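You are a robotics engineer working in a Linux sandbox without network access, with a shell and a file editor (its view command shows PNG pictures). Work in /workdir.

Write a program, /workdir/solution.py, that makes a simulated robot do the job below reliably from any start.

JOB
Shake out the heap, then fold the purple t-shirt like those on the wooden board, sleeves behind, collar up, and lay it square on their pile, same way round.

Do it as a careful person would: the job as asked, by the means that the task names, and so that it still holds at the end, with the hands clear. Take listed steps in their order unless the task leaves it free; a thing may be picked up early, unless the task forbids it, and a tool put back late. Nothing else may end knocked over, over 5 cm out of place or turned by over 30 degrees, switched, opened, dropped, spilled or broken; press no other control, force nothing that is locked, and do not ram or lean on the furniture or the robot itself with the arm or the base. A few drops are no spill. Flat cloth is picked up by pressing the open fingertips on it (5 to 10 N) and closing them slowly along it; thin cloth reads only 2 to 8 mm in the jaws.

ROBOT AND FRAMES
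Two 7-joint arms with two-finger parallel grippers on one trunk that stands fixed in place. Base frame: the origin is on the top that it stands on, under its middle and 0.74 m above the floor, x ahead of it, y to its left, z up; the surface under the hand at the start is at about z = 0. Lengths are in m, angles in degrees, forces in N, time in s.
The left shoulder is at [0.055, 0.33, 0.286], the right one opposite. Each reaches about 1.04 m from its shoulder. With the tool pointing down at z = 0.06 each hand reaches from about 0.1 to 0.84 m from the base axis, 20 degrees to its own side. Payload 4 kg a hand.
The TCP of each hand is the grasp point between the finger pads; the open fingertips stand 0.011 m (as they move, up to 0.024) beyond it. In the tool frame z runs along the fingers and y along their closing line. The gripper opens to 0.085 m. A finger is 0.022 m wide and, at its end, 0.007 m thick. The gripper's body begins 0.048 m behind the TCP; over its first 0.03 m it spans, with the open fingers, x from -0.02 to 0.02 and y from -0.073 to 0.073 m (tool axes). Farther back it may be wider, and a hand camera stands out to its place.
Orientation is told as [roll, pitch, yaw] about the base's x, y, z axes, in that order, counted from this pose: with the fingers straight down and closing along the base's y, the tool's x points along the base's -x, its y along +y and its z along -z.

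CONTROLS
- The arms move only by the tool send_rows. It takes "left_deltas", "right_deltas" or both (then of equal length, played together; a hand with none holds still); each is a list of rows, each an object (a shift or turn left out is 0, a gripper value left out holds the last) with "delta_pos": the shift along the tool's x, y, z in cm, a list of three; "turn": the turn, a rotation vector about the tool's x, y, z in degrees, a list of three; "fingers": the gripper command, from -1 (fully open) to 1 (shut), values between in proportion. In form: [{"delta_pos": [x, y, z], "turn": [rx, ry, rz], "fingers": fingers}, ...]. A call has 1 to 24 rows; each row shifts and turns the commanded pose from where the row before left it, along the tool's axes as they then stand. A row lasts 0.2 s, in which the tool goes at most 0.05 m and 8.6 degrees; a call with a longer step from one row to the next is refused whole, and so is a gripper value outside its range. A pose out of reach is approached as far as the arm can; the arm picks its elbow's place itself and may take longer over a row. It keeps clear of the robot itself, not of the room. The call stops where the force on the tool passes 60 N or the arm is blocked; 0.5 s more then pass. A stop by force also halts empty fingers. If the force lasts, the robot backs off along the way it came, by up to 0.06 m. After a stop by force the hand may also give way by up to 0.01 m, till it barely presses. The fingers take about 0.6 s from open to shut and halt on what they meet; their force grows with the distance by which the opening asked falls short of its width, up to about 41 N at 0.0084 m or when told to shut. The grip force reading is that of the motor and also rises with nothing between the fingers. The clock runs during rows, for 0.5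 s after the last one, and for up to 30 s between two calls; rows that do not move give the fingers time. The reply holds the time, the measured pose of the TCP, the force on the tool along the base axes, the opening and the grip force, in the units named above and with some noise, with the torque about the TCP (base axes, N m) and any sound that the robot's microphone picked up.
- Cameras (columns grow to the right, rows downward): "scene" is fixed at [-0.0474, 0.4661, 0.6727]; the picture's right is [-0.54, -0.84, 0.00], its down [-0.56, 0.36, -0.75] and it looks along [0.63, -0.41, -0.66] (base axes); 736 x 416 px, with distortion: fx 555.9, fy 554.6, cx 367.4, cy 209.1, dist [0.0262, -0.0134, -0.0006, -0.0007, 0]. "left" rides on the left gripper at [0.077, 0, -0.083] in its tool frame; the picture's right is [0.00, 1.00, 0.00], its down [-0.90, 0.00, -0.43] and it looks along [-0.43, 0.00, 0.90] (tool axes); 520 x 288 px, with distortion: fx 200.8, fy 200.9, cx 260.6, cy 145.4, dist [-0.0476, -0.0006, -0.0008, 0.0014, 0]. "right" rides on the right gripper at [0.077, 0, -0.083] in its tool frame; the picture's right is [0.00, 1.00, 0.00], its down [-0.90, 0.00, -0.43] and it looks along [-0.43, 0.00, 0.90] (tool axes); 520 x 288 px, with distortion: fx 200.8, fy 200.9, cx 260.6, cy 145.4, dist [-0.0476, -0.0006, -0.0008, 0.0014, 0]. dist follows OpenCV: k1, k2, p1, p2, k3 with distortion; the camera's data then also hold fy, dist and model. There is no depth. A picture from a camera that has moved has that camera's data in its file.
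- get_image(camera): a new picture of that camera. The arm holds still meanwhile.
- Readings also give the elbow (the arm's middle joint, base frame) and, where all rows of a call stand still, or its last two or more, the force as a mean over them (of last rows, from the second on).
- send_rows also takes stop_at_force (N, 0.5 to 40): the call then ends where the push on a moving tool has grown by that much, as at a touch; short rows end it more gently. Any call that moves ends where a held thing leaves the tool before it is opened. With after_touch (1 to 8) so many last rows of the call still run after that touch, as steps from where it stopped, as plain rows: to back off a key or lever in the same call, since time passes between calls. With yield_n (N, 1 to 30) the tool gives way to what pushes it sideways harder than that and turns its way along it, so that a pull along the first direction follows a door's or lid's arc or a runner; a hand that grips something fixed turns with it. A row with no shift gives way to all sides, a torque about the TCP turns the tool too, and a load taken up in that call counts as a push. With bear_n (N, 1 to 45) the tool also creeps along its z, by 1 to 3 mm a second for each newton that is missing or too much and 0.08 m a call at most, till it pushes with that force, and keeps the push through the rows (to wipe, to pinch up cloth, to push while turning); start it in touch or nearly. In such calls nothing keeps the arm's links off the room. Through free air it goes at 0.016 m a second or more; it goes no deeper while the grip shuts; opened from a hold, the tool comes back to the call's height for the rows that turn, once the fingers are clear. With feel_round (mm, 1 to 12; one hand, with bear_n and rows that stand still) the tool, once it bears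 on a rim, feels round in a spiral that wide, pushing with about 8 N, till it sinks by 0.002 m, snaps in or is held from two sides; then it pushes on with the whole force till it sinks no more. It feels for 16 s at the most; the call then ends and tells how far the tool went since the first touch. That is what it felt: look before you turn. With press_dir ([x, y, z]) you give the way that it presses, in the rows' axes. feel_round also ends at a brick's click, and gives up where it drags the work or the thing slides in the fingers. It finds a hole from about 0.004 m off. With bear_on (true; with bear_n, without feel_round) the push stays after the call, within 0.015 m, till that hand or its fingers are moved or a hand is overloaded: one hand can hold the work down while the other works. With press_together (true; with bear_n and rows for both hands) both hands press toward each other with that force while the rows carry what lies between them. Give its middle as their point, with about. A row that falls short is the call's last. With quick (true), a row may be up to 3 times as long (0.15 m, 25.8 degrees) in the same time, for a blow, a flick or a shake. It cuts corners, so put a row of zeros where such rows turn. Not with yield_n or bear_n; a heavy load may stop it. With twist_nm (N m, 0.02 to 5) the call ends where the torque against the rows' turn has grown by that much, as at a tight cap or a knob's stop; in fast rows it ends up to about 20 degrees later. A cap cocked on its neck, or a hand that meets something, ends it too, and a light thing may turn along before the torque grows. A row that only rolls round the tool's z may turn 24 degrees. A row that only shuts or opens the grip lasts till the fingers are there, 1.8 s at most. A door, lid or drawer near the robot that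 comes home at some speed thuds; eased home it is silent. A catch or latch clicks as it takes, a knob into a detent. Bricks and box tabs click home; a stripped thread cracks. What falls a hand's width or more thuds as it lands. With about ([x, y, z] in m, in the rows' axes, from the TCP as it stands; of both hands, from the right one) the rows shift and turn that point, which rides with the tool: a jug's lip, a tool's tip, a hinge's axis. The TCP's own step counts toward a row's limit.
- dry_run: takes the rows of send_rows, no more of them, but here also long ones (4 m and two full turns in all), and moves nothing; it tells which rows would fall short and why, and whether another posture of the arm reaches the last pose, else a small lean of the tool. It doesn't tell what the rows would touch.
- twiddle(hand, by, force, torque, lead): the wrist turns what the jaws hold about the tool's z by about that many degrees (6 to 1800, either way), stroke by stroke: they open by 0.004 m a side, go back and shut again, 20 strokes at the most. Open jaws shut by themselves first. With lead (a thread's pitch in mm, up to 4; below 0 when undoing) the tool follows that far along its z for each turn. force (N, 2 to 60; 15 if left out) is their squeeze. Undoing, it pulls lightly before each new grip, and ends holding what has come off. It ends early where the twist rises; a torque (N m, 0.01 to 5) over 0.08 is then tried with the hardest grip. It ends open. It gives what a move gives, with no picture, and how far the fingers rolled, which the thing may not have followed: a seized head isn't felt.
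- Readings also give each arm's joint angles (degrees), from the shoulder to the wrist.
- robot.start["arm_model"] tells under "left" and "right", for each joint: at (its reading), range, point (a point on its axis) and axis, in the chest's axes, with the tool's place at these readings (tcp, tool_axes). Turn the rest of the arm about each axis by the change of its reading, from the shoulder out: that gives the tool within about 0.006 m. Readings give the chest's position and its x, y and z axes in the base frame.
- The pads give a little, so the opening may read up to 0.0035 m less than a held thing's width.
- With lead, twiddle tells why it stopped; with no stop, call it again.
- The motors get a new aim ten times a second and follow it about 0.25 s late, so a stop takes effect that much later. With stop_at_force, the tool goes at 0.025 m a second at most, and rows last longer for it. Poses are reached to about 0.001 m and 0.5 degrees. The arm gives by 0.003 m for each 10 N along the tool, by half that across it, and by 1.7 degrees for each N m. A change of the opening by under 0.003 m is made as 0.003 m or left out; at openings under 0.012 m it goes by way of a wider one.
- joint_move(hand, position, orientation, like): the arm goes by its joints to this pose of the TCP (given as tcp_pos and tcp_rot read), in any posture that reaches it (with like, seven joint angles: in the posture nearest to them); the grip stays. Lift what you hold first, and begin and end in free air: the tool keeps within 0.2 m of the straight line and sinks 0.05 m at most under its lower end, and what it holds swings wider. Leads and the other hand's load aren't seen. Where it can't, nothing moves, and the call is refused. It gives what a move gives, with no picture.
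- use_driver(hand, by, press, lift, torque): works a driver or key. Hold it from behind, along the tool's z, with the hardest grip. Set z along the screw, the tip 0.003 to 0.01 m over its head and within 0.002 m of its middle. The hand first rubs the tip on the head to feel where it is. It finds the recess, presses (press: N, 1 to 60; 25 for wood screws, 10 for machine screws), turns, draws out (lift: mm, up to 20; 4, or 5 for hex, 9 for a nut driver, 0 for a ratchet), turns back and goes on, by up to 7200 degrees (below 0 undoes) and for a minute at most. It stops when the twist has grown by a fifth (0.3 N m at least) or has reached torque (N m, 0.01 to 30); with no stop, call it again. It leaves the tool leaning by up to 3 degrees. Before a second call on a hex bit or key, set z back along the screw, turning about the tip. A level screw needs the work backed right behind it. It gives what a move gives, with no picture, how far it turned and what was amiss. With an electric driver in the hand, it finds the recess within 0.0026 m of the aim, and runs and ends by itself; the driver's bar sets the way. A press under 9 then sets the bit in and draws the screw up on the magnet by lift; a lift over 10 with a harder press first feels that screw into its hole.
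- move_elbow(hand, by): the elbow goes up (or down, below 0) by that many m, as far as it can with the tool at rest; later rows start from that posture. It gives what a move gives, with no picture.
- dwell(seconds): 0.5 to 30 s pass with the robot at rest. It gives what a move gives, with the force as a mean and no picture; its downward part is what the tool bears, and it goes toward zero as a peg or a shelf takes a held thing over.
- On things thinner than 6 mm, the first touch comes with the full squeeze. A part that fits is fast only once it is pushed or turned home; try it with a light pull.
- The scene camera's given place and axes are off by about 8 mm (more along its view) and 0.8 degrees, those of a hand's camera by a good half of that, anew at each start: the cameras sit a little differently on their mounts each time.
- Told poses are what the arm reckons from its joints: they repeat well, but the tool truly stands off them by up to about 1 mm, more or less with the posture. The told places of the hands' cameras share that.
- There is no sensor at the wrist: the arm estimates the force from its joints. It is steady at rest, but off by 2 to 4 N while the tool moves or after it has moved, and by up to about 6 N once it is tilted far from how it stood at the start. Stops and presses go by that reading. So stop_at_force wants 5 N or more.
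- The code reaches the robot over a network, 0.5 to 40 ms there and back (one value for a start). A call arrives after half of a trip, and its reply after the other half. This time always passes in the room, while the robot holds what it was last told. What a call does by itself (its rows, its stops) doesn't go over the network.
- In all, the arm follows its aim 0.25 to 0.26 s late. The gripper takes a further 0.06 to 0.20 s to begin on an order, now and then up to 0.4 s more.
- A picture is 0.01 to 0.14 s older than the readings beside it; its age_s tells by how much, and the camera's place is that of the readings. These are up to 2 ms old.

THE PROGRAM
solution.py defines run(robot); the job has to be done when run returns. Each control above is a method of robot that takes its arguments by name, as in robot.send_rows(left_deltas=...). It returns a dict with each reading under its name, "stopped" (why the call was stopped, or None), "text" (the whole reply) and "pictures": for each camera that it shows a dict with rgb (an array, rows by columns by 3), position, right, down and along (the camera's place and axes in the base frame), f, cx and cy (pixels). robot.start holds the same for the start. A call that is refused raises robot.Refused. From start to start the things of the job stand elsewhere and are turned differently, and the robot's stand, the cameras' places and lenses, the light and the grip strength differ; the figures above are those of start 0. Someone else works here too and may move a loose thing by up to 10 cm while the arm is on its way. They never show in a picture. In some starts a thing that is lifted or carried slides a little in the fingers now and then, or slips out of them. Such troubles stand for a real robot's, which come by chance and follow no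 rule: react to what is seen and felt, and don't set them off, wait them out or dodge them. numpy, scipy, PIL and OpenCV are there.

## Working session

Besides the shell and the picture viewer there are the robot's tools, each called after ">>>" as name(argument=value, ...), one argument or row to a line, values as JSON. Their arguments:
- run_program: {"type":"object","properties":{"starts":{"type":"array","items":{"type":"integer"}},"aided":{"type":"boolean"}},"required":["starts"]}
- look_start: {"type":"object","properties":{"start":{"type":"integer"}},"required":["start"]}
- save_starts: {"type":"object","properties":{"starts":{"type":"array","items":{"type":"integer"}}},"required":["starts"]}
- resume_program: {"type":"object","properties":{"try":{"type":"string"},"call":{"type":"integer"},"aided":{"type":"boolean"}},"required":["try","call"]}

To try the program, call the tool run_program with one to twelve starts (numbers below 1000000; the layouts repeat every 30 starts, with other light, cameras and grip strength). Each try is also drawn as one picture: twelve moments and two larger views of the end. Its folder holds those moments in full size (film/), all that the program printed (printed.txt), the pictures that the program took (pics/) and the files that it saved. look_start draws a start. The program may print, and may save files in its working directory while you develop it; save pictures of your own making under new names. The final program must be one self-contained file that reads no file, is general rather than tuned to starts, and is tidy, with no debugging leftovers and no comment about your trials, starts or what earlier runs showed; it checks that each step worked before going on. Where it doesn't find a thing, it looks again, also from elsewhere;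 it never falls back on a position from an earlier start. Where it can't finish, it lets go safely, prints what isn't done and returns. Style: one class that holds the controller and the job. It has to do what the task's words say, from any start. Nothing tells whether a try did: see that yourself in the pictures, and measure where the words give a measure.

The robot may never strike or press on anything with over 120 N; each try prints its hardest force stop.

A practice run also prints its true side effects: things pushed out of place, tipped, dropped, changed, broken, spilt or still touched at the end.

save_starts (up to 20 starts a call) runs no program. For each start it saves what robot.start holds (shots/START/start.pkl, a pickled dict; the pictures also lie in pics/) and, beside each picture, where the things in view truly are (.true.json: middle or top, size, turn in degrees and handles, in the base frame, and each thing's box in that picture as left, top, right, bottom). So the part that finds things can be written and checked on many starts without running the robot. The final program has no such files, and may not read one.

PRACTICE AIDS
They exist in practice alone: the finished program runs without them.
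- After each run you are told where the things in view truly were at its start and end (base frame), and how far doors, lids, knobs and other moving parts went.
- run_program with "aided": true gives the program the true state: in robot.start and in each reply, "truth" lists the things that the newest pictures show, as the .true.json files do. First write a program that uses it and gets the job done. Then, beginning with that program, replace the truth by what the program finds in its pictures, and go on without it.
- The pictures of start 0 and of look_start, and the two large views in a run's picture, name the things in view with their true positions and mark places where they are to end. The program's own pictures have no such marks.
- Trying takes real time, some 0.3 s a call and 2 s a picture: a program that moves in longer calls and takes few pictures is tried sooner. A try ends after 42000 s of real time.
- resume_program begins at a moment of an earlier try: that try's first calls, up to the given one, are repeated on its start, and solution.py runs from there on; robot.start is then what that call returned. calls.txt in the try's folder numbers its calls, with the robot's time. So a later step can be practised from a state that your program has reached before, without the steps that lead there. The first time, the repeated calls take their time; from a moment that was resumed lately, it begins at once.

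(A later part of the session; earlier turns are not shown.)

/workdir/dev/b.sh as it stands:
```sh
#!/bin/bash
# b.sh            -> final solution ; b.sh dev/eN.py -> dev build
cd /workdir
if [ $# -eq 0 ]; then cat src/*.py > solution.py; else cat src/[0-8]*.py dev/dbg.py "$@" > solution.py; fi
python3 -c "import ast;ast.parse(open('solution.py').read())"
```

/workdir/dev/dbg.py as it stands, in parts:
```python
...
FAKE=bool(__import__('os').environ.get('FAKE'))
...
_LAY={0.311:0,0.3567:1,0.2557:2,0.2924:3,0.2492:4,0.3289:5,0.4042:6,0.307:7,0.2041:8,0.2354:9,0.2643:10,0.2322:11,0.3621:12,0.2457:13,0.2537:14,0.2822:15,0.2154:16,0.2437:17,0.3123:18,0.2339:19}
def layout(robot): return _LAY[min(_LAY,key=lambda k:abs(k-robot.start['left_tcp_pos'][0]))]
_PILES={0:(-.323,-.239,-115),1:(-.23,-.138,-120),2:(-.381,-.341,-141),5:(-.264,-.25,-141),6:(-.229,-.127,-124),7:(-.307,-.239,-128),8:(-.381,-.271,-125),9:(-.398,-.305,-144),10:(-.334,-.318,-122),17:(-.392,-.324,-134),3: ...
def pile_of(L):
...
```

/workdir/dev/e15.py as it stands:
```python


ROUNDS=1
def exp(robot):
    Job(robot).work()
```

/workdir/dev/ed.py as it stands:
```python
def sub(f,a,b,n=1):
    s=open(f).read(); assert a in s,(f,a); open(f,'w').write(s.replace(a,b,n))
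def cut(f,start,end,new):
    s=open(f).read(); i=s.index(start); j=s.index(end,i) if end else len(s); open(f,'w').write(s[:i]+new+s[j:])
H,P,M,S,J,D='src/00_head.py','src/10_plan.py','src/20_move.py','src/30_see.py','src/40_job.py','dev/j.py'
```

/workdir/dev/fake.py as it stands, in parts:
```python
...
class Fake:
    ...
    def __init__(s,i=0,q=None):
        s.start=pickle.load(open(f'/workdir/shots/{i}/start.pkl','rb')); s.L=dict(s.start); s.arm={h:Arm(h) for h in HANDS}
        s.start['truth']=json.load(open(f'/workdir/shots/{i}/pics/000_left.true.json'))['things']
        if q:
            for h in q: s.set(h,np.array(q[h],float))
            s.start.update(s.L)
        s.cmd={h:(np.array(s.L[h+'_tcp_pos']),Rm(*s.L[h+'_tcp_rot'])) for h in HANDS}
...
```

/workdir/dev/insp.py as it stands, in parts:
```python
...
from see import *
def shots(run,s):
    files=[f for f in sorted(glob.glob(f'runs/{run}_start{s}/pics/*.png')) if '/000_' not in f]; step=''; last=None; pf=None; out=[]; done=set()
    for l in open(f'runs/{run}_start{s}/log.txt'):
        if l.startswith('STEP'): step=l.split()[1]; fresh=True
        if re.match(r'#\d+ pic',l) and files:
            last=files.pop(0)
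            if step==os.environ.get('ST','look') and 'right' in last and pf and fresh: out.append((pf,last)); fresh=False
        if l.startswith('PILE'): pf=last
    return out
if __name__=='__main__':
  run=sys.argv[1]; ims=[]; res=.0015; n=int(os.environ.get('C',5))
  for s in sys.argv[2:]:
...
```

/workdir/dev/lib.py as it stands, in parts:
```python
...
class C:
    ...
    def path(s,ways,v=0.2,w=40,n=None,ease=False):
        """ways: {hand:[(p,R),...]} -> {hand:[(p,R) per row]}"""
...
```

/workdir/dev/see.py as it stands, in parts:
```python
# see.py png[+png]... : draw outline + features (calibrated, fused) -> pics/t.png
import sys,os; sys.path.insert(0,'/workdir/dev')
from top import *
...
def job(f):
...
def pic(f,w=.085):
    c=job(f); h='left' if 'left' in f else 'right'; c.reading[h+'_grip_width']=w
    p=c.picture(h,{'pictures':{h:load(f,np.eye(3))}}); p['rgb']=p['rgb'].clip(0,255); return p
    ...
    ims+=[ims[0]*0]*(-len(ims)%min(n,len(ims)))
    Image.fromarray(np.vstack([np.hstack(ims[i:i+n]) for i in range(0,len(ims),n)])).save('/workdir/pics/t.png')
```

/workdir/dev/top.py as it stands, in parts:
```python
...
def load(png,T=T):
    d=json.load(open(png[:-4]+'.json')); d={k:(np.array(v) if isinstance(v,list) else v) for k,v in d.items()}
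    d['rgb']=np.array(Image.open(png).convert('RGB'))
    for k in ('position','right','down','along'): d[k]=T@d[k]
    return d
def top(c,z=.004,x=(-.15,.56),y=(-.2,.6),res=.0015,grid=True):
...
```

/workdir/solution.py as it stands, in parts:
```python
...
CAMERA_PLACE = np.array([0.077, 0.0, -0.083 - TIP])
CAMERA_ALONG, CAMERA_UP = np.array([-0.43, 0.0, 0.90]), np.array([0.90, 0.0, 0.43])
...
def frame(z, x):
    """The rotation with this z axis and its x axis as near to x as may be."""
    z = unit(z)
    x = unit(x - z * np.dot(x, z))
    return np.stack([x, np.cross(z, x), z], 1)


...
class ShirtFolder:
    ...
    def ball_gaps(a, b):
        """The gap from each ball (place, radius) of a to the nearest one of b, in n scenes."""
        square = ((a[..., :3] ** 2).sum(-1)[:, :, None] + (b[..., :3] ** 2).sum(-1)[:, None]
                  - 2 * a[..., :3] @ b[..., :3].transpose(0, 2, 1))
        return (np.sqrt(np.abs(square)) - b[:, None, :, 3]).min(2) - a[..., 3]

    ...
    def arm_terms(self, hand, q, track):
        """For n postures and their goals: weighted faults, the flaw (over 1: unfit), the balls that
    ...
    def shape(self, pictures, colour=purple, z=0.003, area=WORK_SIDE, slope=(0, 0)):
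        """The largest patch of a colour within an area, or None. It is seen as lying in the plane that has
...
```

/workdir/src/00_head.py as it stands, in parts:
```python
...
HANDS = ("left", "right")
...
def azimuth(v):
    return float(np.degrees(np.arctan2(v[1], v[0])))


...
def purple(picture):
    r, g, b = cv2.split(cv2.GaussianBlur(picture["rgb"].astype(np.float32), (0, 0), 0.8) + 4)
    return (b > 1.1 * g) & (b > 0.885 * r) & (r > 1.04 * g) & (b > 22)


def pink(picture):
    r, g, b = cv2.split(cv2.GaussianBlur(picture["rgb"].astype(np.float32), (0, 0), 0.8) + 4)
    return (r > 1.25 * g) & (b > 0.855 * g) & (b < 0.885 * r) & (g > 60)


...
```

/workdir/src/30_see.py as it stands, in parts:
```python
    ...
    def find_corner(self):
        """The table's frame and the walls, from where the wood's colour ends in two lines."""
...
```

```bash
cd /workdir && cat > dev/ls.py <<'E'
# ls.py RUN S [from to] : pictures of an unaided run with call, time and camera place
import sys,glob,json,numpy as np
T=np.array([[1,-1,0],[1,1,0],[0,0,2**.5]])/2**.5
def listing(run,s):
    d=f'/workdir/runs/{run}_start{s}'; files=sorted([f for f in glob.glob(d+'/pics/*.png') if '/000_' not in f],key=lambda f:int(f.split('/')[-1].split('_')[0]))
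    calls=[l.split() for l in open(d+'/calls.txt') if 'get_image' in l]
    return [(f[9:],int(c[0]),float(c[1]),T@json.load(open(f[:-3]+'json'))['position']) for f,c in zip(files,calls)]
if __name__=='__main__':
    a,b=(map(float,sys.argv[3:5]) if len(sys.argv)>3 else (0,1e9))
    print('; '.join('%s #%d t%.0f %s'%(f.split('/')[-1][:5],c,t,','.join('%.2f'%v for v in p)) for f,c,t,p in listing(*sys.argv[1:3]) if a<=t<=b))
E
cat > dev/raw.py <<'E'
# raw.py pngs : balanced pictures with the purple mask's outline -> pics/t.png
import sys,os; sys.path.insert(0,'/workdir/dev')
from see import *
ims=[]; n=int(os.environ.get('C',3)); k=float(os.environ.get('K',1))
for f in sys.argv[1:]:
    p=pic(f); im=np.array(Image.open(f).convert('RGB')); m=purple(p)
    im[m&~ndimage.binary_erosion(m)]=(0,255,0); im=cv2.resize(im,None,fx=k,fy=k,interpolation=cv2.INTER_AREA)
    cv2.putText(im,f.split('/')[-3][9:]+' '+f.split('/')[-1][:5],(4,14),0,.5,(255,255,0)); ims.append(im)
ims+=[ims[0]*0]*(-len(ims)%min(n,len(ims)))
Image.fromarray(np.vstack([np.hstack(ims[i:i+n]) for i in range(0,len(ims),n)])).save('/workdir/pics/t.png')
E
for s in 29 123 20; do echo s$s; python3 dev/ls.py 028 $s 0 200; done
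```

```text
s29
003_l #2 t6 0.15,0.31,0.55; 004_r #3 t6 0.30,0.08,0.55; 006_r #5 t9 0.17,0.28,0.55; 009_r #7 t14 0.20,0.26,0.19; 018_l #14 t31 0.14,0.29,0.45; 030_l #23 t54 0.15,0.32,0.55; 031_r #24 t54 0.30,0.08,0.55; 033_r #26 t56 0.23,0.27,0.55; 036_r #28 t63 -0.04,0.32,0.22; 045_l #35 t80 0.14,0.29,0.45; 048_l #37 t84 0.32,0.16,0.20; 058_l #45 t103 0.14,0.29,0.45; 061_l #47 t105 0.14,0.29,0.45; 063_l #49 t107 0.14,0.29,0.45; 074_l #58 t130 0.15,0.32,0.55; 075_r #59 t130 0.30,0.08,0.55; 078_r #61 t132 0.26,0.18,0.55; 080_r #63 t138 -0.02,0.30,0.21; 089_l #70 t155 0.14,0.29,0.45; 100_l #79 t176 0.15,0.32,0.55; 101_r #80 t176 0.30,0.08,0.55; 103_r #82 t178 0.34,0.12,0.55; 106_r #84 t184 0.08,0.28,0.20
s123
003_l #2 t6 0.15,0.31,0.55; 004_r #3 t7 0.30,0.08,0.55; 006_r #5 t10 0.14,0.23,0.55; 009_r #7 t15 0.20,0.24,0.19; 018_l #14 t32 0.14,0.29,0.45; 021_l #16 t36 0.29,0.30,0.20; 031_l #24 t55 0.14,0.28,0.45; 034_l #26 t60 0.28,0.16,0.20; 045_l #34 t80 0.15,0.15,0.50; 048_l #37 t84 0.13,0.15,0.50; 052_l #40 t106 0.01,0.21,0.21; 053_r #41 t106 0.30,0.08,0.15; 067_l #51 t132 0.34,0.15,0.38; 070_l #53 t143 0.29,0.30,0.15; 072_l #55 t147 0.33,0.16,0.38; 075_l #57 t153 0.29,0.30,0.15; 077_l #59 t157 0.34,0.16,0.38; 080_l #61 t164 0.29,0.30,0.16; 083_l #64 t170 0.15,0.31,0.55; 084_r #65 t170 0.30,0.08,0.55; 086_r #67 t173 0.31,0.18,0.55; 089_r #69 t181 0.05,0.38,0.22; 097_l #76 t198 0.15,0.29,0.45
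s20
003_l #2 t6 0.15,0.31,0.55; 004_r #3 t6 0.29,0.08,0.55; 006_r #5 t10 0.07,0.27,0.55; 009_r #7 t19 0.12,0.24,0.20; 030_l #23 t58 0.15,0.31,0.55; 031_r #24 t58 0.30,0.08,0.55; 034_r #26 t61 0.23,0.26,0.55; 037_r #28 t69 0.09,0.30,0.19; 047_l #35 t87 0.14,0.29,0.45; 050_l #37 t93 0.35,0.11,0.20; 060_l #45 t113 0.14,0.29,0.45; 063_l #47 t118 0.37,0.19,0.20; 073_l #55 t137 0.14,0.15,0.50; 077_l #58 t141 0.13,0.15,0.50; 080_l #60 t154 0.20,0.20,0.14; 081_r #61 t154 0.43,0.03,0.15; 093_l #71 t179 0.34,0.15,0.38; 097_l #74 t184 0.15,0.32,0.55; 098_r #75 t184 0.31,0.07,0.55; 100_r #77 t187 0.31,0.17,0.55
```

```bash
cd /workdir && R=runs/028_start; python3 dev/raw.py ${R}29/pics/{003_left,004_right,018_left,045_left,058_left}.png ${R}123/pics/{018_left,067_left,070_left,075_left}.png
```

```text
(no output)
```

View /workdir/pics/t.png

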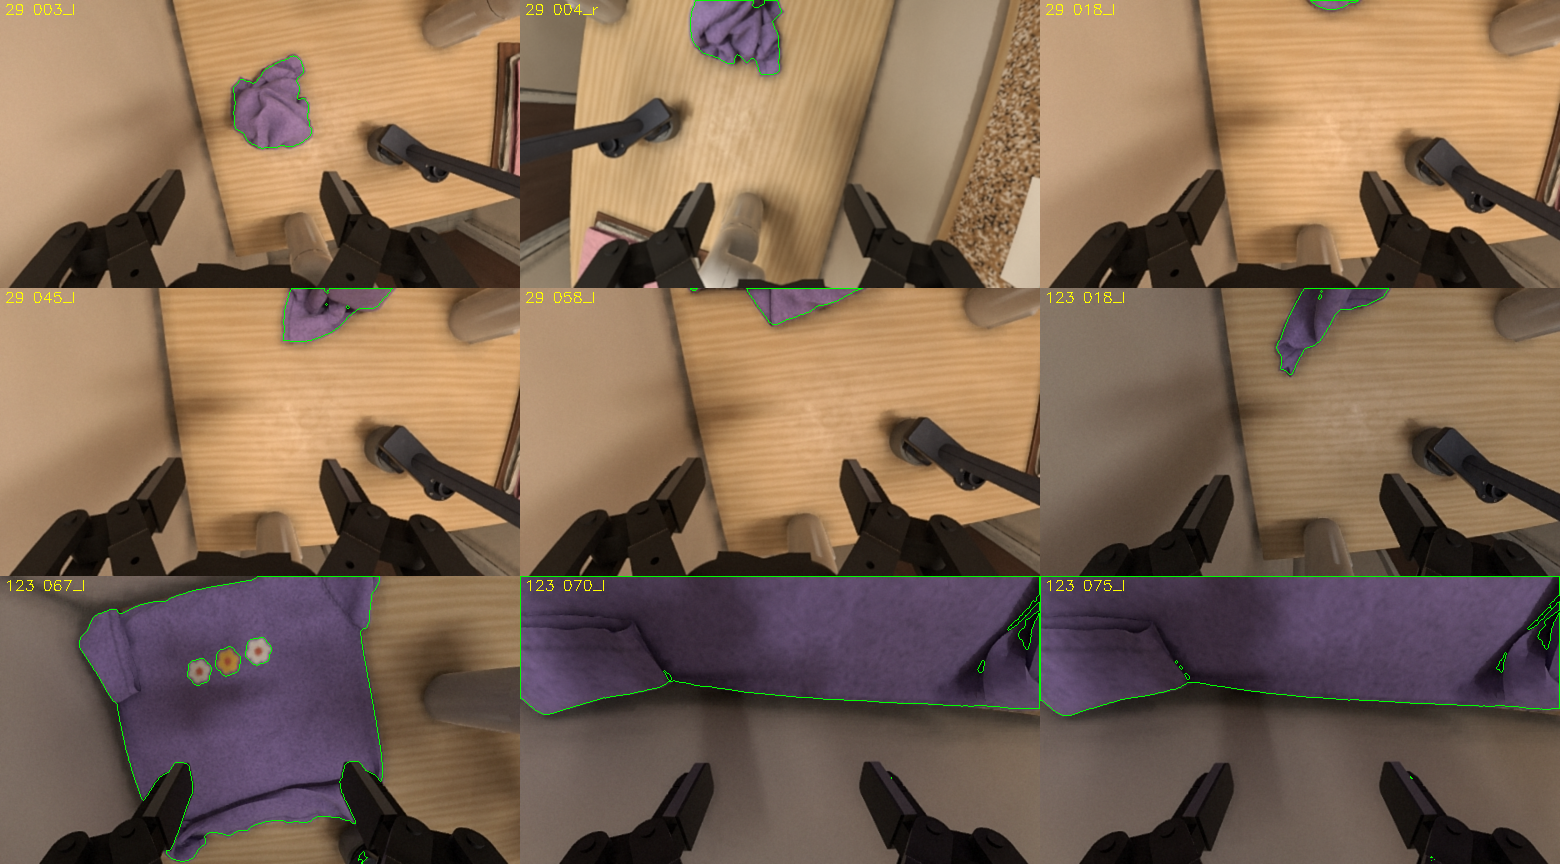

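```bash
cd /workdir && R=runs/028_start; python3 dev/see.py ${R}29/pics/{006_right,009_right,018_left,033_right}.png ${R}123/pics/{048_left,067_left,070_left}.png ${R}20/pics/093_left.png; python3 - <<'E'
import sys; sys.path.insert(0,'/workdir/dev')
from see import *
for s in list(range(20,30))+[123,129]:
    c=job(f'runs/028_start{s}/pics/000_left.png'); c.to_table=np.eye(3); g=c.gains; c.gains=dict.fromkeys(HANDS,1.); R,w=c.find_corner(); print(s,w.round(3),round(azimuth(R[:,0])),{h:(1e3*e).round() for h,e in c.mount_errors.items()})
E
```

```text
20 [0.544 0.436] 45 {'left': array([-3.,  4., -1.]), 'right': array([  3.,   1., -10.])}
21 [0.56  0.738] 44 {'left': array([ 4., -1.,  1.]), 'right': array([4., 0., 0.])}
22 [0.542 0.486] 45 {'left': array([-4., -0.,  3.]), 'right': array([  1.,  -2., -11.])}
23 [0.496 0.436] 45 {'left': array([-2.,  1.,  1.]), 'right': array([-1.,  0., -4.])}
24 [0.544 0.534] 45 {'left': array([ 4., -6.,  5.]), 'right': array([-2., -2., -4.])}
25 [0.494 0.688] 45 {'left': array([4., 2., 2.]), 'right': array([6., 0., 0.])}
26 [0.5   0.484] 45 {'left': array([ 0.,  1., -4.]), 'right': array([ 2., -5., -1.])}
27 [0.496 0.582] 45 {'left': array([  2.,   1., -12.]), 'right': array([ 2., -1., -8.])}
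28 [0.55  0.434] 45 {'left': array([ 1., -0., -2.]), 'right': array([ 4., -4., -6.])}
29 [0.54  0.484] 45 {'left': array([ 6.,  6., -5.]), 'right': array([  1.,  -3., -11.])}
123 [0.542 0.438] 45 {'left': array([-3., -1.,  4.]), 'right': array([-2.,  1.,  0.])}
129 [0.492 0.486] 45 {'left': array([ 0., -0.,  4.]), 'right': array([-0., -6.,  3.])}
```

View /workdir/pics/t.png

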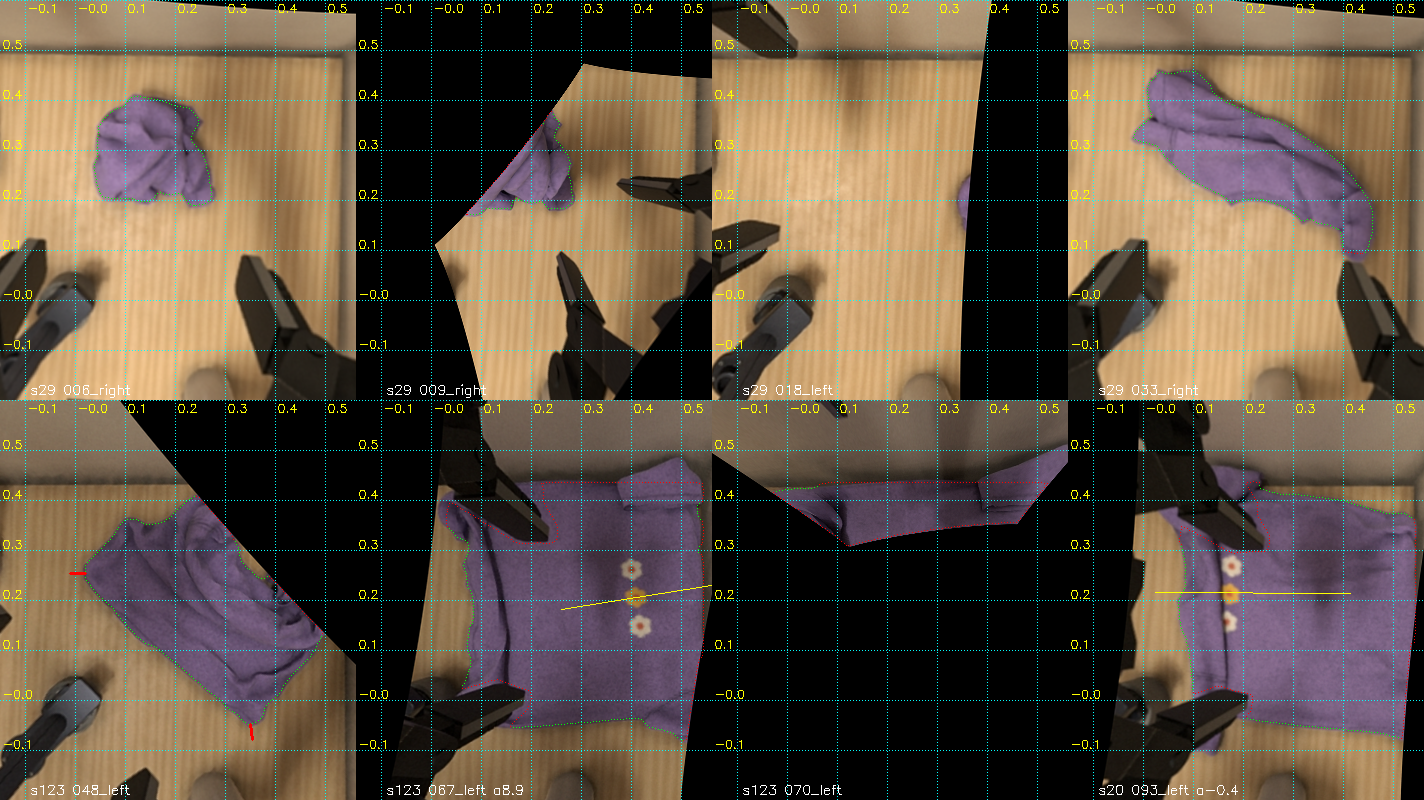

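```bash
cd /workdir && python3 - <<'E'
exec(open('dev/ed.py').read())
sub('dev/insp.py',"def shots(run,s):\n","""def shots(run,s):
    if not os.path.exists(f'runs/{run}_start{s}/log.txt'):
        from ls import listing
        out=[]; pf=None
        for f,c,t,p in listing(run,s):
            if 'right' in f and p[1]<-.1 and p[2]>.45:
                q=pic(f)
                if pink(q).sum()>9000: pf=f; fresh=True
                elif pf and fresh: out.append((pf,f)); fresh=False
        return out
""")
sub('dev/see.py',"_J={}","WALLS.update({20:(.545,.435),21:(.545,.735),22:(.545,.485),23:(.495,.435),24:(.545,.535),25:(.495,.685),26:(.495,.485),27:(.495,.585),28:(.545,.435),29:(.545,.485)})\n_J={}")
E
python3 dev/fin.py 028 20 21 22 23 24 25 26 27 28 123 129
```

```text
s20  362x285 max TBLR  15 -10   0   6 | med  13 -13   0   4 | size   5   6 | uneven   6   7   5   8 | mid,crease,ang [-0.1  0.   0.3] worst 0.70@0
s21  359x286 max TBLR  16  -5   2  -7 | med  14 -13   2  -7 | size  11  -5 | uneven   6  11   5  11 | mid,crease,ang [-0.3  0.   0.2] worst 0.74@0
s22  354x281 max TBLR  -1   5  -3  10 | med   2  -7  -4  -1 | size   4   7 | uneven   6  14   6  11 | mid,crease,ang [ 0.1  0.  -0.1] worst 0.95@7
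s23  363x286 max TBLR  -8  -6   2   1 | med  -8  -8   2   2 | size -14   3 | uneven   7   6   6   9 | mid,crease,ang [ 0.4  1.9 -0.2] worst 1.90@11
s23  363x288 max TBLR  -7   9   5  12 | med  -7   0   5  12 | size   2  17 | uneven   9   9   4   9 | mid,crease,ang [0.4 0.  0.1] worst 0.77@5
s24  359x286 max TBLR  11  -2   8  -3 | med   6  -4   6  -3 | size   8   5 | uneven   9   6   3   7 | mid,crease,ang [-0.5  0.   0.5] worst 0.54@10
s25  359x284 max TBLR   1   5   4  -9 | med   2  -1   5  -9 | size   6  -5 | uneven  10   7   8   7 | mid,crease,ang [-0.   0.  -0.1] worst 0.55@8
s26  358x287 max TBLR   6  -6  -2   3 | med   4 -14  -1   5 | size   0   1 | uneven  16  11   4   6 | mid,crease,ang [0.  0.4 0.2] worst 0.84@6
s27  359x284 max TBLR   1  -8   2   0 | med  -4  -9  -3   0 | size  -6   1 | uneven  11   5   4   9 | mid,crease,ang [-0.6  0.   0.2] worst 0.73@4
s28  358x285 max TBLR  10  -9  -4   7 | med  10 -10  -4   7 | size   1   3 | uneven   9   4   7   5 | mid,crease,ang [0.2 0.  0.1] worst 0.45@0
s123 361x287 max TBLR   8  -9   0   1 | med   4  -9   1   1 | size  -1   1 | uneven  13   4   2   5 | mid,crease,ang [-0.4  0.   0.1] worst 0.69@6
s129 360x286 max TBLR  -1  -4   2   8 | med  -3  -8   2   7 | size  -5   9 | uneven  12   6   7   3 | mid,crease,ang [ 0.1  0.  -0.2] worst 0.67@4
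```

View /workdir/pics/t.png

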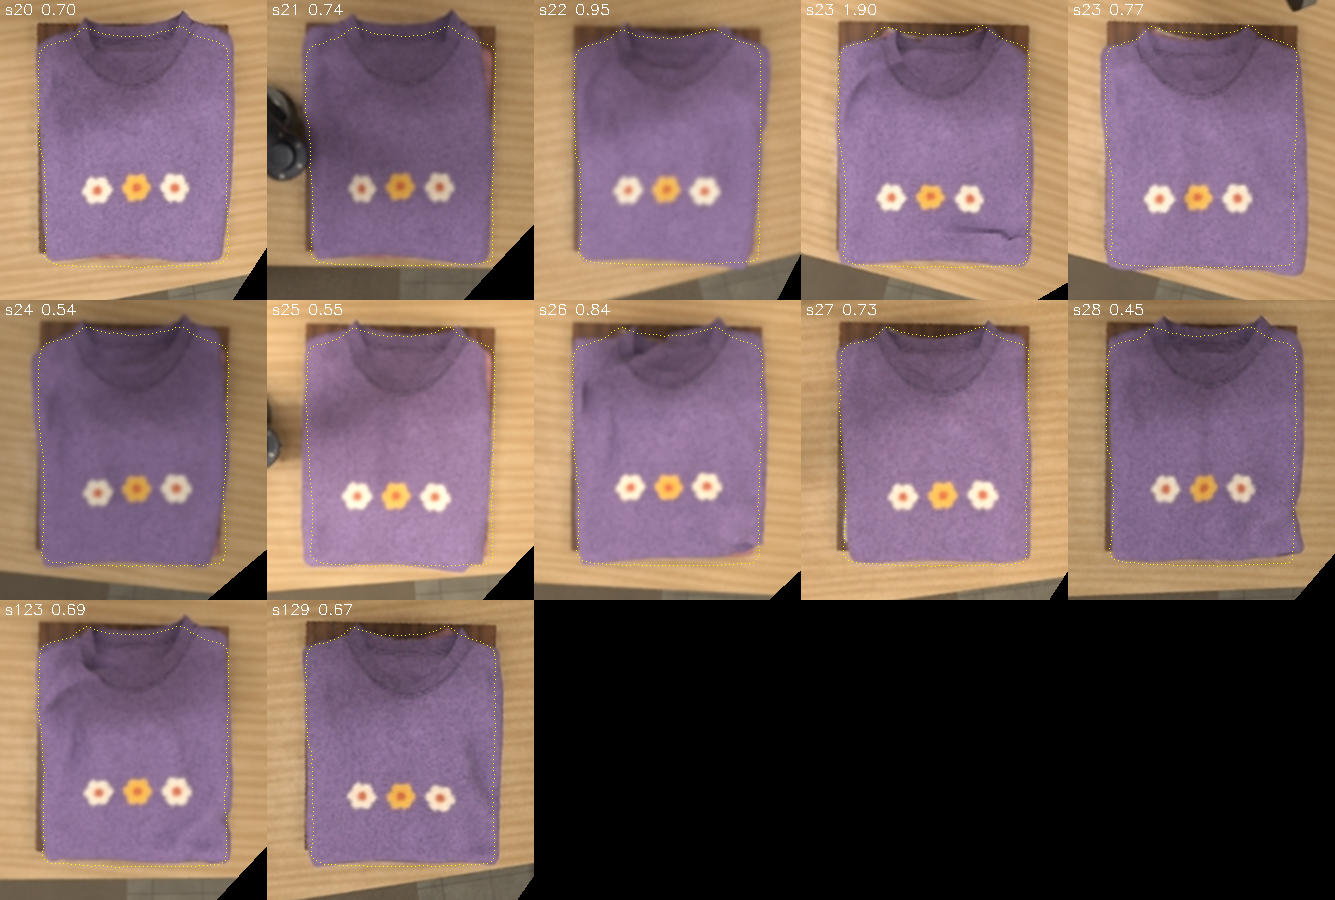

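>>> save_starts(
  starts=[20,21,22,23,24,25,26,27,28,29,123],
)

```text
shots/20: start.pkl, pics/000_scene.true.json, pics/000_right.true.json, pics/000_left.true.json
shots/21: start.pkl, pics/000_scene.true.json, pics/000_right.true.json, pics/000_left.true.json
shots/22: start.pkl, pics/000_scene.true.json, pics/000_right.true.json, pics/000_left.true.json
shots/23: start.pkl, pics/000_scene.true.json, pics/000_right.true.json, pics/000_left.true.json
shots/24: start.pkl, pics/000_scene.true.json, pics/000_right.true.json, pics/000_left.true.json
shots/25: start.pkl, pics/000_scene.true.json, pics/000_right.true.json, pics/000_left.true.json
shots/26: start.pkl, pics/000_scene.true.json, pics/000_right.true.json, pics/000_left.true.json
shots/27: start.pkl, pics/000_scene.true.json, pics/000_right.true.json, pics/000_left.true.json
shots/28: start.pkl, pics/000_scene.true.json, pics/000_right.true.json, pics/000_left.true.json
shots/29: start.pkl, pics/000_scene.true.json, pics/000_right.true.json, pics/000_left.true.json
shots/123: start.pkl, pics/000_scene.true.json, pics/000_right.true.json, pics/000_left.true.json
```

View /workdir/runs/028_start20/film.png

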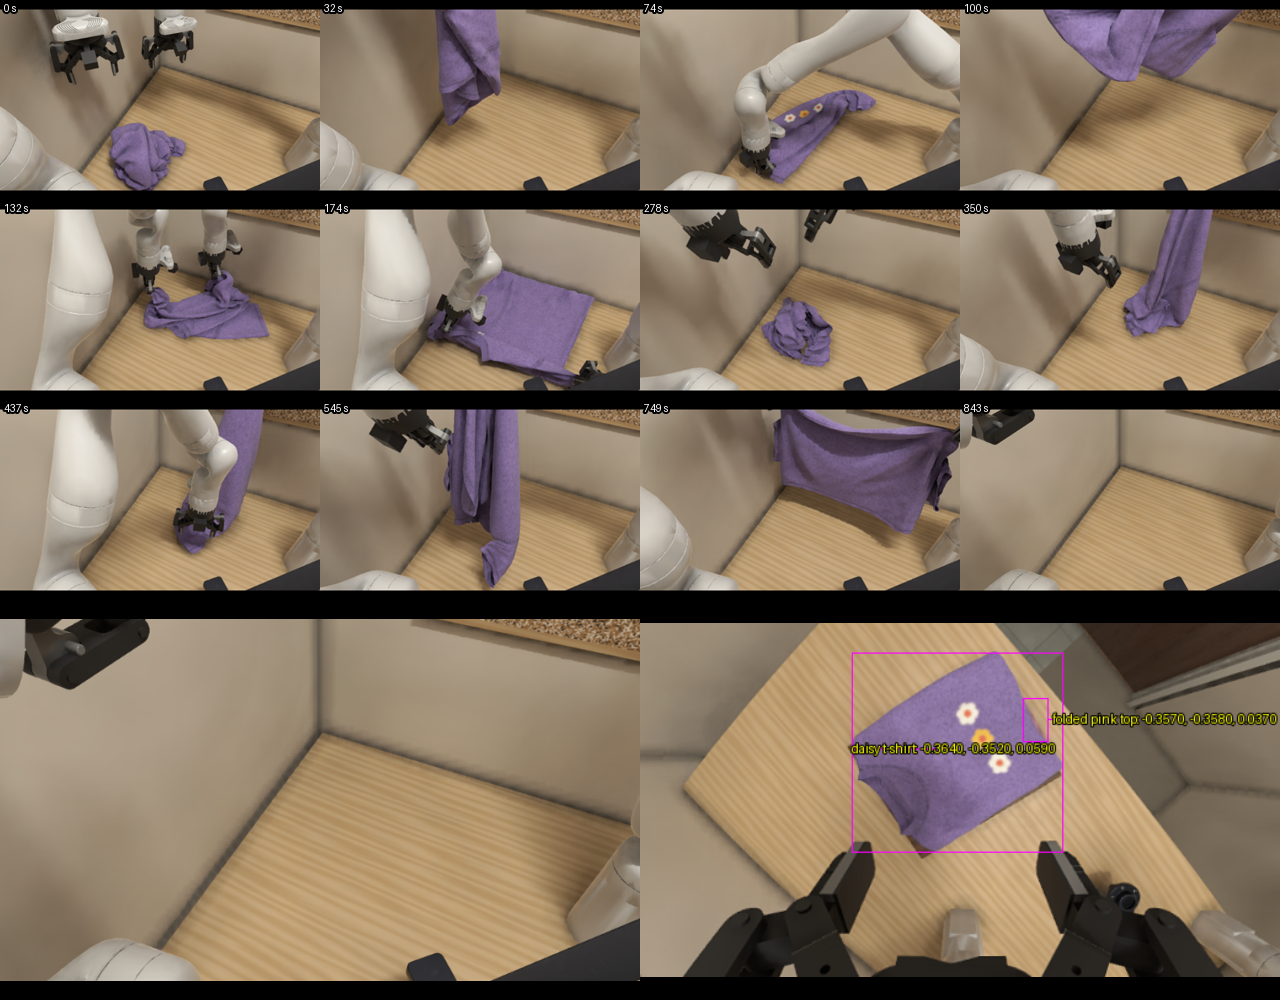

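```bash
cd /workdir && python3 dev/ls.py 028 20 180 900; head -24 runs/028_start20/calls.txt | tr '\n' ';'; echo; grep -n joint_move runs/028_start*/calls.txt
```

```text
097_l #74 t184 0.15,0.32,0.55; 098_r #75 t184 0.31,0.07,0.55; 100_r #77 t187 0.31,0.17,0.55; 103_l #79 t205 0.15,0.32,0.55; 104_r #80 t205 0.30,0.08,0.55; 106_r #82 t207 0.31,0.18,0.55; 109_l #84 t227 0.15,0.32,0.55; 110_r #85 t227 0.30,0.08,0.55; 112_r #87 t229 0.31,0.18,0.55; 115_r #89 t244 0.17,0.04,0.12; 128_l #101 t275 0.15,0.32,0.55; 129_r #102 t275 0.30,0.08,0.55; 132_r #104 t278 0.20,0.27,0.55; 134_r #106 t284 0.04,0.34,0.21; 142_l #113 t301 0.14,0.29,0.45; 152_l #122 t324 0.15,0.31,0.55; 153_r #123 t324 0.30,0.08,0.55; 155_r #125 t326 0.34,0.12,0.55; 158_r #127 t332 0.05,0.21,0.20; 166_l #134 t350 0.15,0.29,0.45; 168_l #136 t356 0.30,0.23,0.20; 177_l #144 t375 0.14,0.29,0.45; 179_l #146 t377 0.14,0.29,0.45; 181_l #148 t379 0.14,0.29,0.45; 191_l #157 t403 0.15,0.32,0.55; 192_r #158 t403 0.30,0.08,0.55; 194_r #160 t406 0.23,0.22,0.55; 197_r #162 t414 -0.04,0.33,0.22; 204_l #169 t432 0.14,0.29,0.45; 207_l #171 t437 0.25,0.16,0.20; 215_l #179 t456 0.14,0.29,0.45; 217_l #181 t458 0.14,0.29,0.45; 220_l #183 t460 0.15,0.29,0.45; 229_l #192 t482 0.15,0.32,0.55; 230_r #193 t482 0.30,0.08,0.55; 233_r #195 t485 0.24,0.18,0.55; 235_r #197 t490 -0.03,0.32,0.21; 242_l #204 t509 0.14,0.29,0.45; 245_l #206 t514 0.32,0.10,0.20; 253_l #214 t532 0.15,0.29,0.45; 255_l #216 t534 0.14,0.29,0.45; 257_l #218 t536 0.14,0.29,0.45; 267_l #227 t559 0.15,0.32,0.55; 268_r #228 t559 0.30,0.08,0.55; 270_r #230 t561 0.26,0.18,0.55; 272_r #232 t569 -0.03,0.24,0.21; 280_l #239 t586 0.14,0.29,0.45; 290_l #248 t608 0.15,0.32,0.55; 291_r #249 t608 0.30,0.08,0.55; 293_r #251 t610 0.28,0.18,0.55; 295_r #253 t616 0.00,0.27,0.21; 302_l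 #260 t636 0.14,0.29,0.45; 305_l #262 t640 0.37,0.21,0.20; 313_l #270 t659 0.15,0.29,0.45; 315_l #272 t663 0.31,0.11,0.20; 324_l #280 t683 0.14,0.15,0.50; 327_l #283 t687 0.13,0.15,0.50; 329_l #285 t703 0.13,0.15,0.50; 332_l #287 t711 0.11,0.25,0.21; 333_r #288 t711 0.41,0.05,0.18; 343_l #298 t736 0.34,0.16,0.38; 345_l #300 t742 0.31,0.28,0.19; 346_r #301 t742 0.32,0.08,0.15; 357_r #311 t765 -0.01,-0.49,0.56; 359_l #313 t769 0.27,0.15,0.53; 387_r #339 t843 0.01,-0.49,0.56
1 6.4 s send_rows;2 6.4 s get_image;3 6.4 s get_image;4 10.4 s send_rows;5 10.4 s get_image;6 19.0 s send_rows;7 19.0 s get_image;8 20.8 s send_rows;9 24.1 s send_rows;10 27.8 s send_rows;11 32.1 s send_rows;12 33.8 s send_rows;13 35.5 s send_rows;14 41.8 s send_rows;15 44.5 s send_rows;16 48.2 s send_rows;17 51.4 s send_rows;18 52.7 s send_rows;19 53.9 s send_rows;20 56.5 s send_rows;21 57.2 s joint_move;22 58.0 s joint_move;23 58.0 s get_image;24 58.0 s get_image;
runs/028_start20/calls.txt:21:21 57.2 s joint_move
runs/028_start20/calls.txt:22:22 58.0 s joint_move
runs/028_start20/calls.txt:99:99 273.9 s joint_move
runs/028_start20/calls.txt:100:100 274.6 s joint_move
runs/028_start23/calls.txt:111:111 299.5 s joint_move
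```

```bash
cd /workdir && python3 - <<'E'
import pickle,json
exec(open('dev/ed.py').read())
lay={round(pickle.load(open(f'shots/{i}/start.pkl','rb'))['left_tcp_pos'][0],4):i for i in range(20,30)}
print(lay,pickle.load(open('shots/123/start.pkl','rb'))['left_tcp_pos'],pickle.load(open('shots/3/start.pkl','rb'))['left_tcp_pos'])
sub('dev/dbg.py',"def layout(robot): return _LAY[","def layout(robot): return int(_sys.argv[1])%30 if FAKE else _LAY[")
sub('dev/dbg.py',"3:(-.413,-.376,-136)}","3:(-.413,-.376,-136),20:(-.357,-.358,-145),21:(-.187,-.126,-134),22:(-.361,-.336,-149),23:(-.433,-.341,-120),24:(-.34,-.318,-129),25:(-.234,-.133,-139),26:(-.364,-.288,-132),27:(-.296,-.228,-143),28:(-.353,-.349,-138)}")
E
dev/b.sh dev/j.py dev/e15.py; export OMP_NUM_THREADS=1 OPENBLAS_NUM_THREADS=1; V=1 timeout 25 python3 -u dev/fake.py 20 | head -32 | cut -c1-200
cat > dev/e24.py <<'E'
def run(robot):
    print(robot.start['text'])
E
cp dev/e24.py solution.py
```

```text
{0.297: 20, 0.4076: 21, 0.2718: 22, 0.2311: 23, 0.2735: 24, 0.3395: 25, 0.2094: 26, 0.3012: 27, 0.2848: 28, 0.2361: 29} [0.2782, 0.253, 0.3334] [0.2924, 0.237, 0.3821]
walls [0.544 0.438] 45.00000000000001
STEP tip
  plan flaw 0.11 cost 10 tries 1 in 0.5s 
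      [ 36 -15   5  96  -5  82  26  28 -24   2 101  -7  87  31]
#1 t3.1 rt2 send l[0.1   0.322 0.445] q[37, -15, 5, 96, -5, 82, 26] Fz0.0 w0.0853 r[0.308 0.033 0.445] q[30, -24, 3, 101, -7, 86, 30] Fz0.0 w0.0853  
  plan flaw 0.18 cost 6 tries 1 in 0.5s 
      [ 37 -17   2  72  -5  62  23  58   9 -24  76  14  79 -35]
#2 t5.2 rt2 send l[0.213 0.318 0.736] q[38, -17, 2, 71, -5, 62, 23] Fz0.0 w0.0853 r[0.069 0.224 0.442] q[56, 9, -27, 76, 15, 79, -35] Fz0.0 w0.0853  
TAKE {'right': ([0.153, 0.169, 0.0], -10)}
  plan flaw 0.17 cost 24 tries 1 in 1.8s 
      [  37  -18   -1   70   -3   62   23   65   27   -3  113    8   43 -127]
      [  37  -18   -1   70   -2   61   23   69   35    0  114   10   35 -133]
      [  37  -18   -1   70   -2   61   23   71   39    2  114   11   32 -134]
      [  36  -26    0   68   -2   61   22   61    6    3   82    4   75 -124]
      [  35  -36    2   87   -5   75   15   61  -10    1   54    0   58 -141]
      [  34  -35    2   94   -5   76   14   61   -3    3   53   -4   45 -141]
      [  34  -33    2  102   -5   79   14   65   -5    0   65  -10   40 -140]
      [  35  -32    1   96   -4   76   15   59  -19    7   86   -9   37 -139]
      [  36  -29    1   87   -4   71   19   54  -30   16   98   -8   42 -138]
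      [  37  -28    1   83   -3   69   20   50  -33   23  103   -5   48 -138]
#3 t7.7 rt4 send l[0.212 0.308 0.752] q[37, -18, -1, 70, -3, 62, 23] Fz0.0 w0.0853 r[0.151 0.169 0.114] q[65, 27, -4, 113, 8, 43, -128] Fz0.0 w0.0853  
#4 t8.6 rt4 send l[0.209 0.309 0.758] q[37, -18, -1, 70, -2, 61, 23] Fz0.0 w0.0853 r[0.15  0.169 0.054] q[68, 35, -1, 114, 11, 35, -134] Fz0.0 w0.0853  
#5 t11.3 rt4 send r[0.15  0.169 0.026] q[69, 39, 0, 115, 12, 31, -135] Fz0.0 w0.0853  
#6 t14.6 rt5 send l[0.055 0.307 0.644] q[35, -36, 2, 87, -5, 75, 15] Fz0.0 w0.0853 r[0.156 0.239 0.86 ] q[59, -10, -1, 54, -1, 58, -140] Fz0.0 w0.0853  
#7 t18.1 rt5 send l[0.055 0.305 0.576] q[34, -35, 2, 94, -5, 76, 14] Fz0.0 w0.0853 r[0.137 0.315 0.885] q[60, -3, 2, 53, -4, 45, -141] Fz0.0 w0.0853  
#8 t21.6 rt5 send l[0.124 0.307 0.661] q[37, -28, 1, 83, -3, 69, 20] Fz0.0 w0.0853 r[0.408 0.139 0.591] q[49, -33, 23, 103, -6, 49, -137] Fz0.0 w0.0853  
STEP diag
  plan flaw 0.04 cost 2 tries 1 in 0.5s 
      [  35  -15   -1  113   -4   67   15   47  -33   20  103   -4   48 -138]
#9 t23.3 rt6 send l[0.093 0.295 0.352] q[35, -15, -1, 113, -4, 67, 15] Fz0.0 w0.0853 r[0.406 0.139 0.592] q[47, -33, 20, 103, -4, 48, -138] Fz0.0 w0.0853  
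TAKE {'left': ([0.214, 0.306, 0.0], 165)}
  plan flaw 0.40 cost 59 tries 1 in 1.7s Traceback (most recent call last):
  File "<string>", line 1312, in run
  File "<string>", line 1394, in exp
  File "<string>", line 1230, in work
  File "<string>", line 1032, in shake_out
  File "<string>", line 940, in insist
  File "<string>", line 1356, in spread_by_end
  File "<string>", line 1010, in spread_by_end
  File "<string>", line 1331, in take
  File "<string>", line 922, in take
  File "<string>", line 1339, in play
  File "<string>", line 617, in play
  File "<string>", line 596, in move
  File "<string>", line 1294, in send
  File "<string>", line 554, in send
  File "<string>", line 1265, in f
BrokenPipeError: [Errno 32] Broken pipe

During handling of the above exception, another exception occurred:

Traceback (most recent call last):
  File "/workdir/dev/fake.py", line 37, in <module>
    g={}; exec(open('/workdir/solution.py').read(),g); g['run'](Fake(int(sys.argv[1]),eval(sys.argv[2]) if len(sys.argv)>2 else None))
                                                       ~~~~~~~~^^^^^^^^^^^^^^^^^^^^^^^^^^^^^^^^^^^^^^^^^^^^^^^^^^^^^^^^^^^^^^^^^^^^^^^
  File "<string>", line 1314, in run
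BrokenPipeError: [Errno 32] Broken pipe
```

>>> resume_program(
  try="028_start20",
  call=12,
  aided=true,
)

```text
start 20: the program ran to its end; ended at 34 s after 0 calls; force stops 0; side effects: daisy tee is still touched; picture: runs/030_start20/film.png
truly, at the start (base frame, m): daisy t-shirt middle [0.245, 0.15, 0.044], its own corners (two of the hem, then the upper outer ends) [[0.166, 0.098, 0.004], [0.245, 0.172, 0.002], [0.236, -0.001, 0.012], [0.156, 0.17, 0.001]], the middle of its top edge [0.357, 0.175, 0.004], 12% lying open
truly, at the end (base frame, m): daisy t-shirt middle [0.261, 0.195, 0.473], its own corners (two of the hem, then the upper outer ends) [[0.312, 0.263, 0.116], [0.24, 0.149, 0.329], [0.26, 0.161, 0.824], [0.228, 0.158, 0.21]], the middle of its top edge [0.166, 0.23, 0.567], 7% lying open
time_s: 33.8
left_tcp_pos: [0.4407, 0.0336, 0.6706]
left_tcp_rot: [-7.1, 57.4, 120.1]
left_wrist_force: [-2.3, 2.0, -1.0]
left_wrist_torque: [-0.23, -0.18, 0.06]
left_grip_width: 0.0853
left_gripper_force: 0.1
left_joint angles: [38.0, -7.2, 12.1, 72.1, -23.2, 62.4, 31.4]
left_elbow: [0.0231, 0.3658, 0.7031]
left hand out of reach, approached as far as the arm can: row 5 (row 5: the arm would meet the other arm; short by 0.011 m and 1.0 degrees)
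right_tcp_pos: [0.2565, 0.1528, 0.8316]
right_tcp_rot: [20.8, 77.1, -97.3]
right_wrist_force: [2.2, -6.7, 1.5]
right_wrist_torque: [-0.26, 0.59, 0.36]
right_grip_width: 0.0035
right_gripper_force: 42.9
right_joint angles: [47.2, -3.4, -24.9, 55.7, 13.2, 50.6, -7.5]
right_elbow: [0.046, -0.3539, 0.7061]
left joints allow a turn about the tool's z of: [150.0, -210.0]
right joints allow a turn about the tool's z of: [100.0, 0.0]
the left wrist leant on something, up to 4 N
chest position: [-0.0001, -0.0, 0.286]
chest axes: [[1.0, 0.0, 0.0], [0.0, 1.0, 0.0], [0.0, 0.0, 1.0]]
```

```bash
cd /workdir && cp old/final_028.py solution.py && python3 - <<'E'
import sys; sys.path.insert(0,'/workdir/dev')
from gap import *
c.walls=np.array([.545,.435])
L=c.arm_terms('left',np.array([[38,-7.2,12.1,72.1,-23.2,62.4,31.4]]),tr)[2]; R=c.arm_terms('right',np.array([[47.2,-3.4,-24.9,55.7,13.2,50.6,-7.5]]),tr)[2]
print(c.ball_gaps(L,R).round(3),c.ball_gaps(R,L).round(3))
E
cat > dev/rounds.py <<'E'
# rounds.py RUN S from to : top views of the survey pictures, with the next pinch spots -> pics/t.png
import sys,os; sys.path.insert(0,'/workdir/dev')
from see import *
from ls import listing
run,s=sys.argv[1:3]; a,b=map(float,sys.argv[3:5]); kw=dict(x=(-.15,.56),y=(-.15,.52),res=float(os.environ.get('RES',.003))); n=int(os.environ.get('C',6)); ims=[]
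px=lambda q:(int((q[0]-kw['x'][0])/kw['res']),int((kw['y'][1]-q[1])/kw['res'])); L=[x for x in listing(run,s) if a<=x[2]<=b]
for i,(f,c,t,p) in enumerate(L):
    if 'scene' in f or p[1]<-.15: continue
    q=pic(f)
    if p[2]<.27:
        R=frame(q['along'],-q['down'])@frame(CAMERA_ALONG,CAMERA_UP).T
        if ims: cv2.circle(ims[-1],px(p-R@CAMERA_PLACE),3,(255,0,0) if 'right' in f else (0,255,0),-1)
    elif not any(abs(t-x[2])<.5 and x[0]!=f and 'scene' not in x[0] for x in L):
        im=top(q,grid=False,**kw); cv2.putText(im,'%s t%.0f'%(f.split('/')[-1][:5],t),(4,im.shape[0]-6),0,.45,(255,255,255)); ims.append(im)
ims+=[ims[0]*0]*(-len(ims)%min(n,len(ims)))
Image.fromarray(np.vstack([np.hstack(ims[i:i+n]) for i in range(0,len(ims),n)])).save('/workdir/pics/t.png')
E
python3 dev/rounds.py 028 29 50 480
```

```text
[[0.568 0.568 0.563 0.522 0.461 0.395 0.336 0.286 0.233 0.251 0.187 0.126
  0.069 0.03  0.205 0.139 0.177 0.102 0.115 0.047 0.088 0.062 0.024]] [[0.568 0.568 0.563 0.548 0.522 0.485 0.459 0.446 0.429 0.444 0.398 0.353
  0.304 0.262 0.024 0.047 0.07  0.091 0.111 0.152 0.169 0.142 0.203]]
```

View /workdir/pics/t.png

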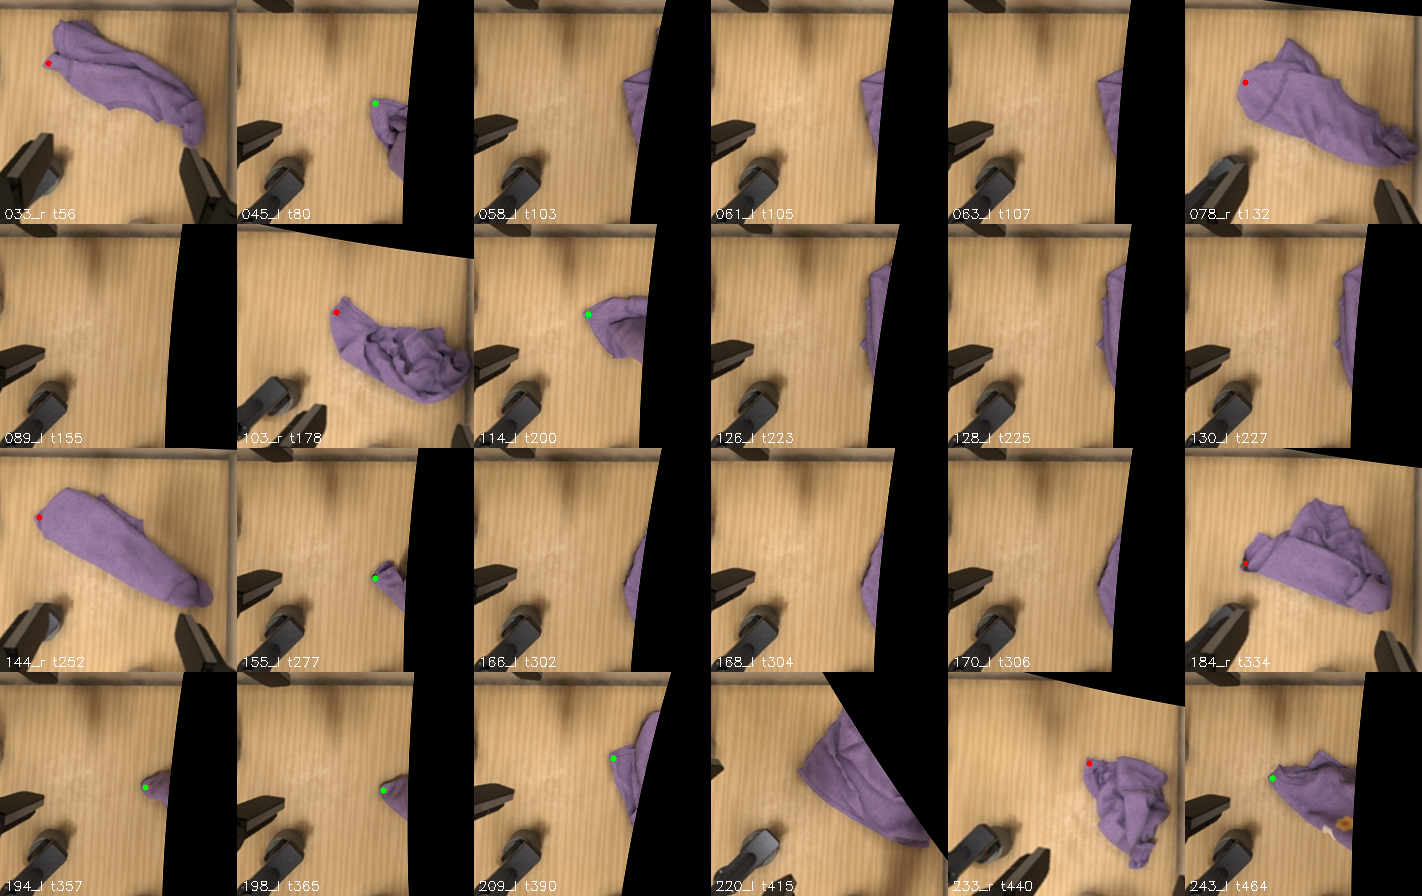

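```bash
cd /workdir; C=7 RES=.0034 python3 dev/rounds.py 028 29 470 1000; cp pics/t.png pics/m.png;  C=7 RES=.0034 python3 dev/rounds.py 028 123 168 700
```

```text
(no output)
```

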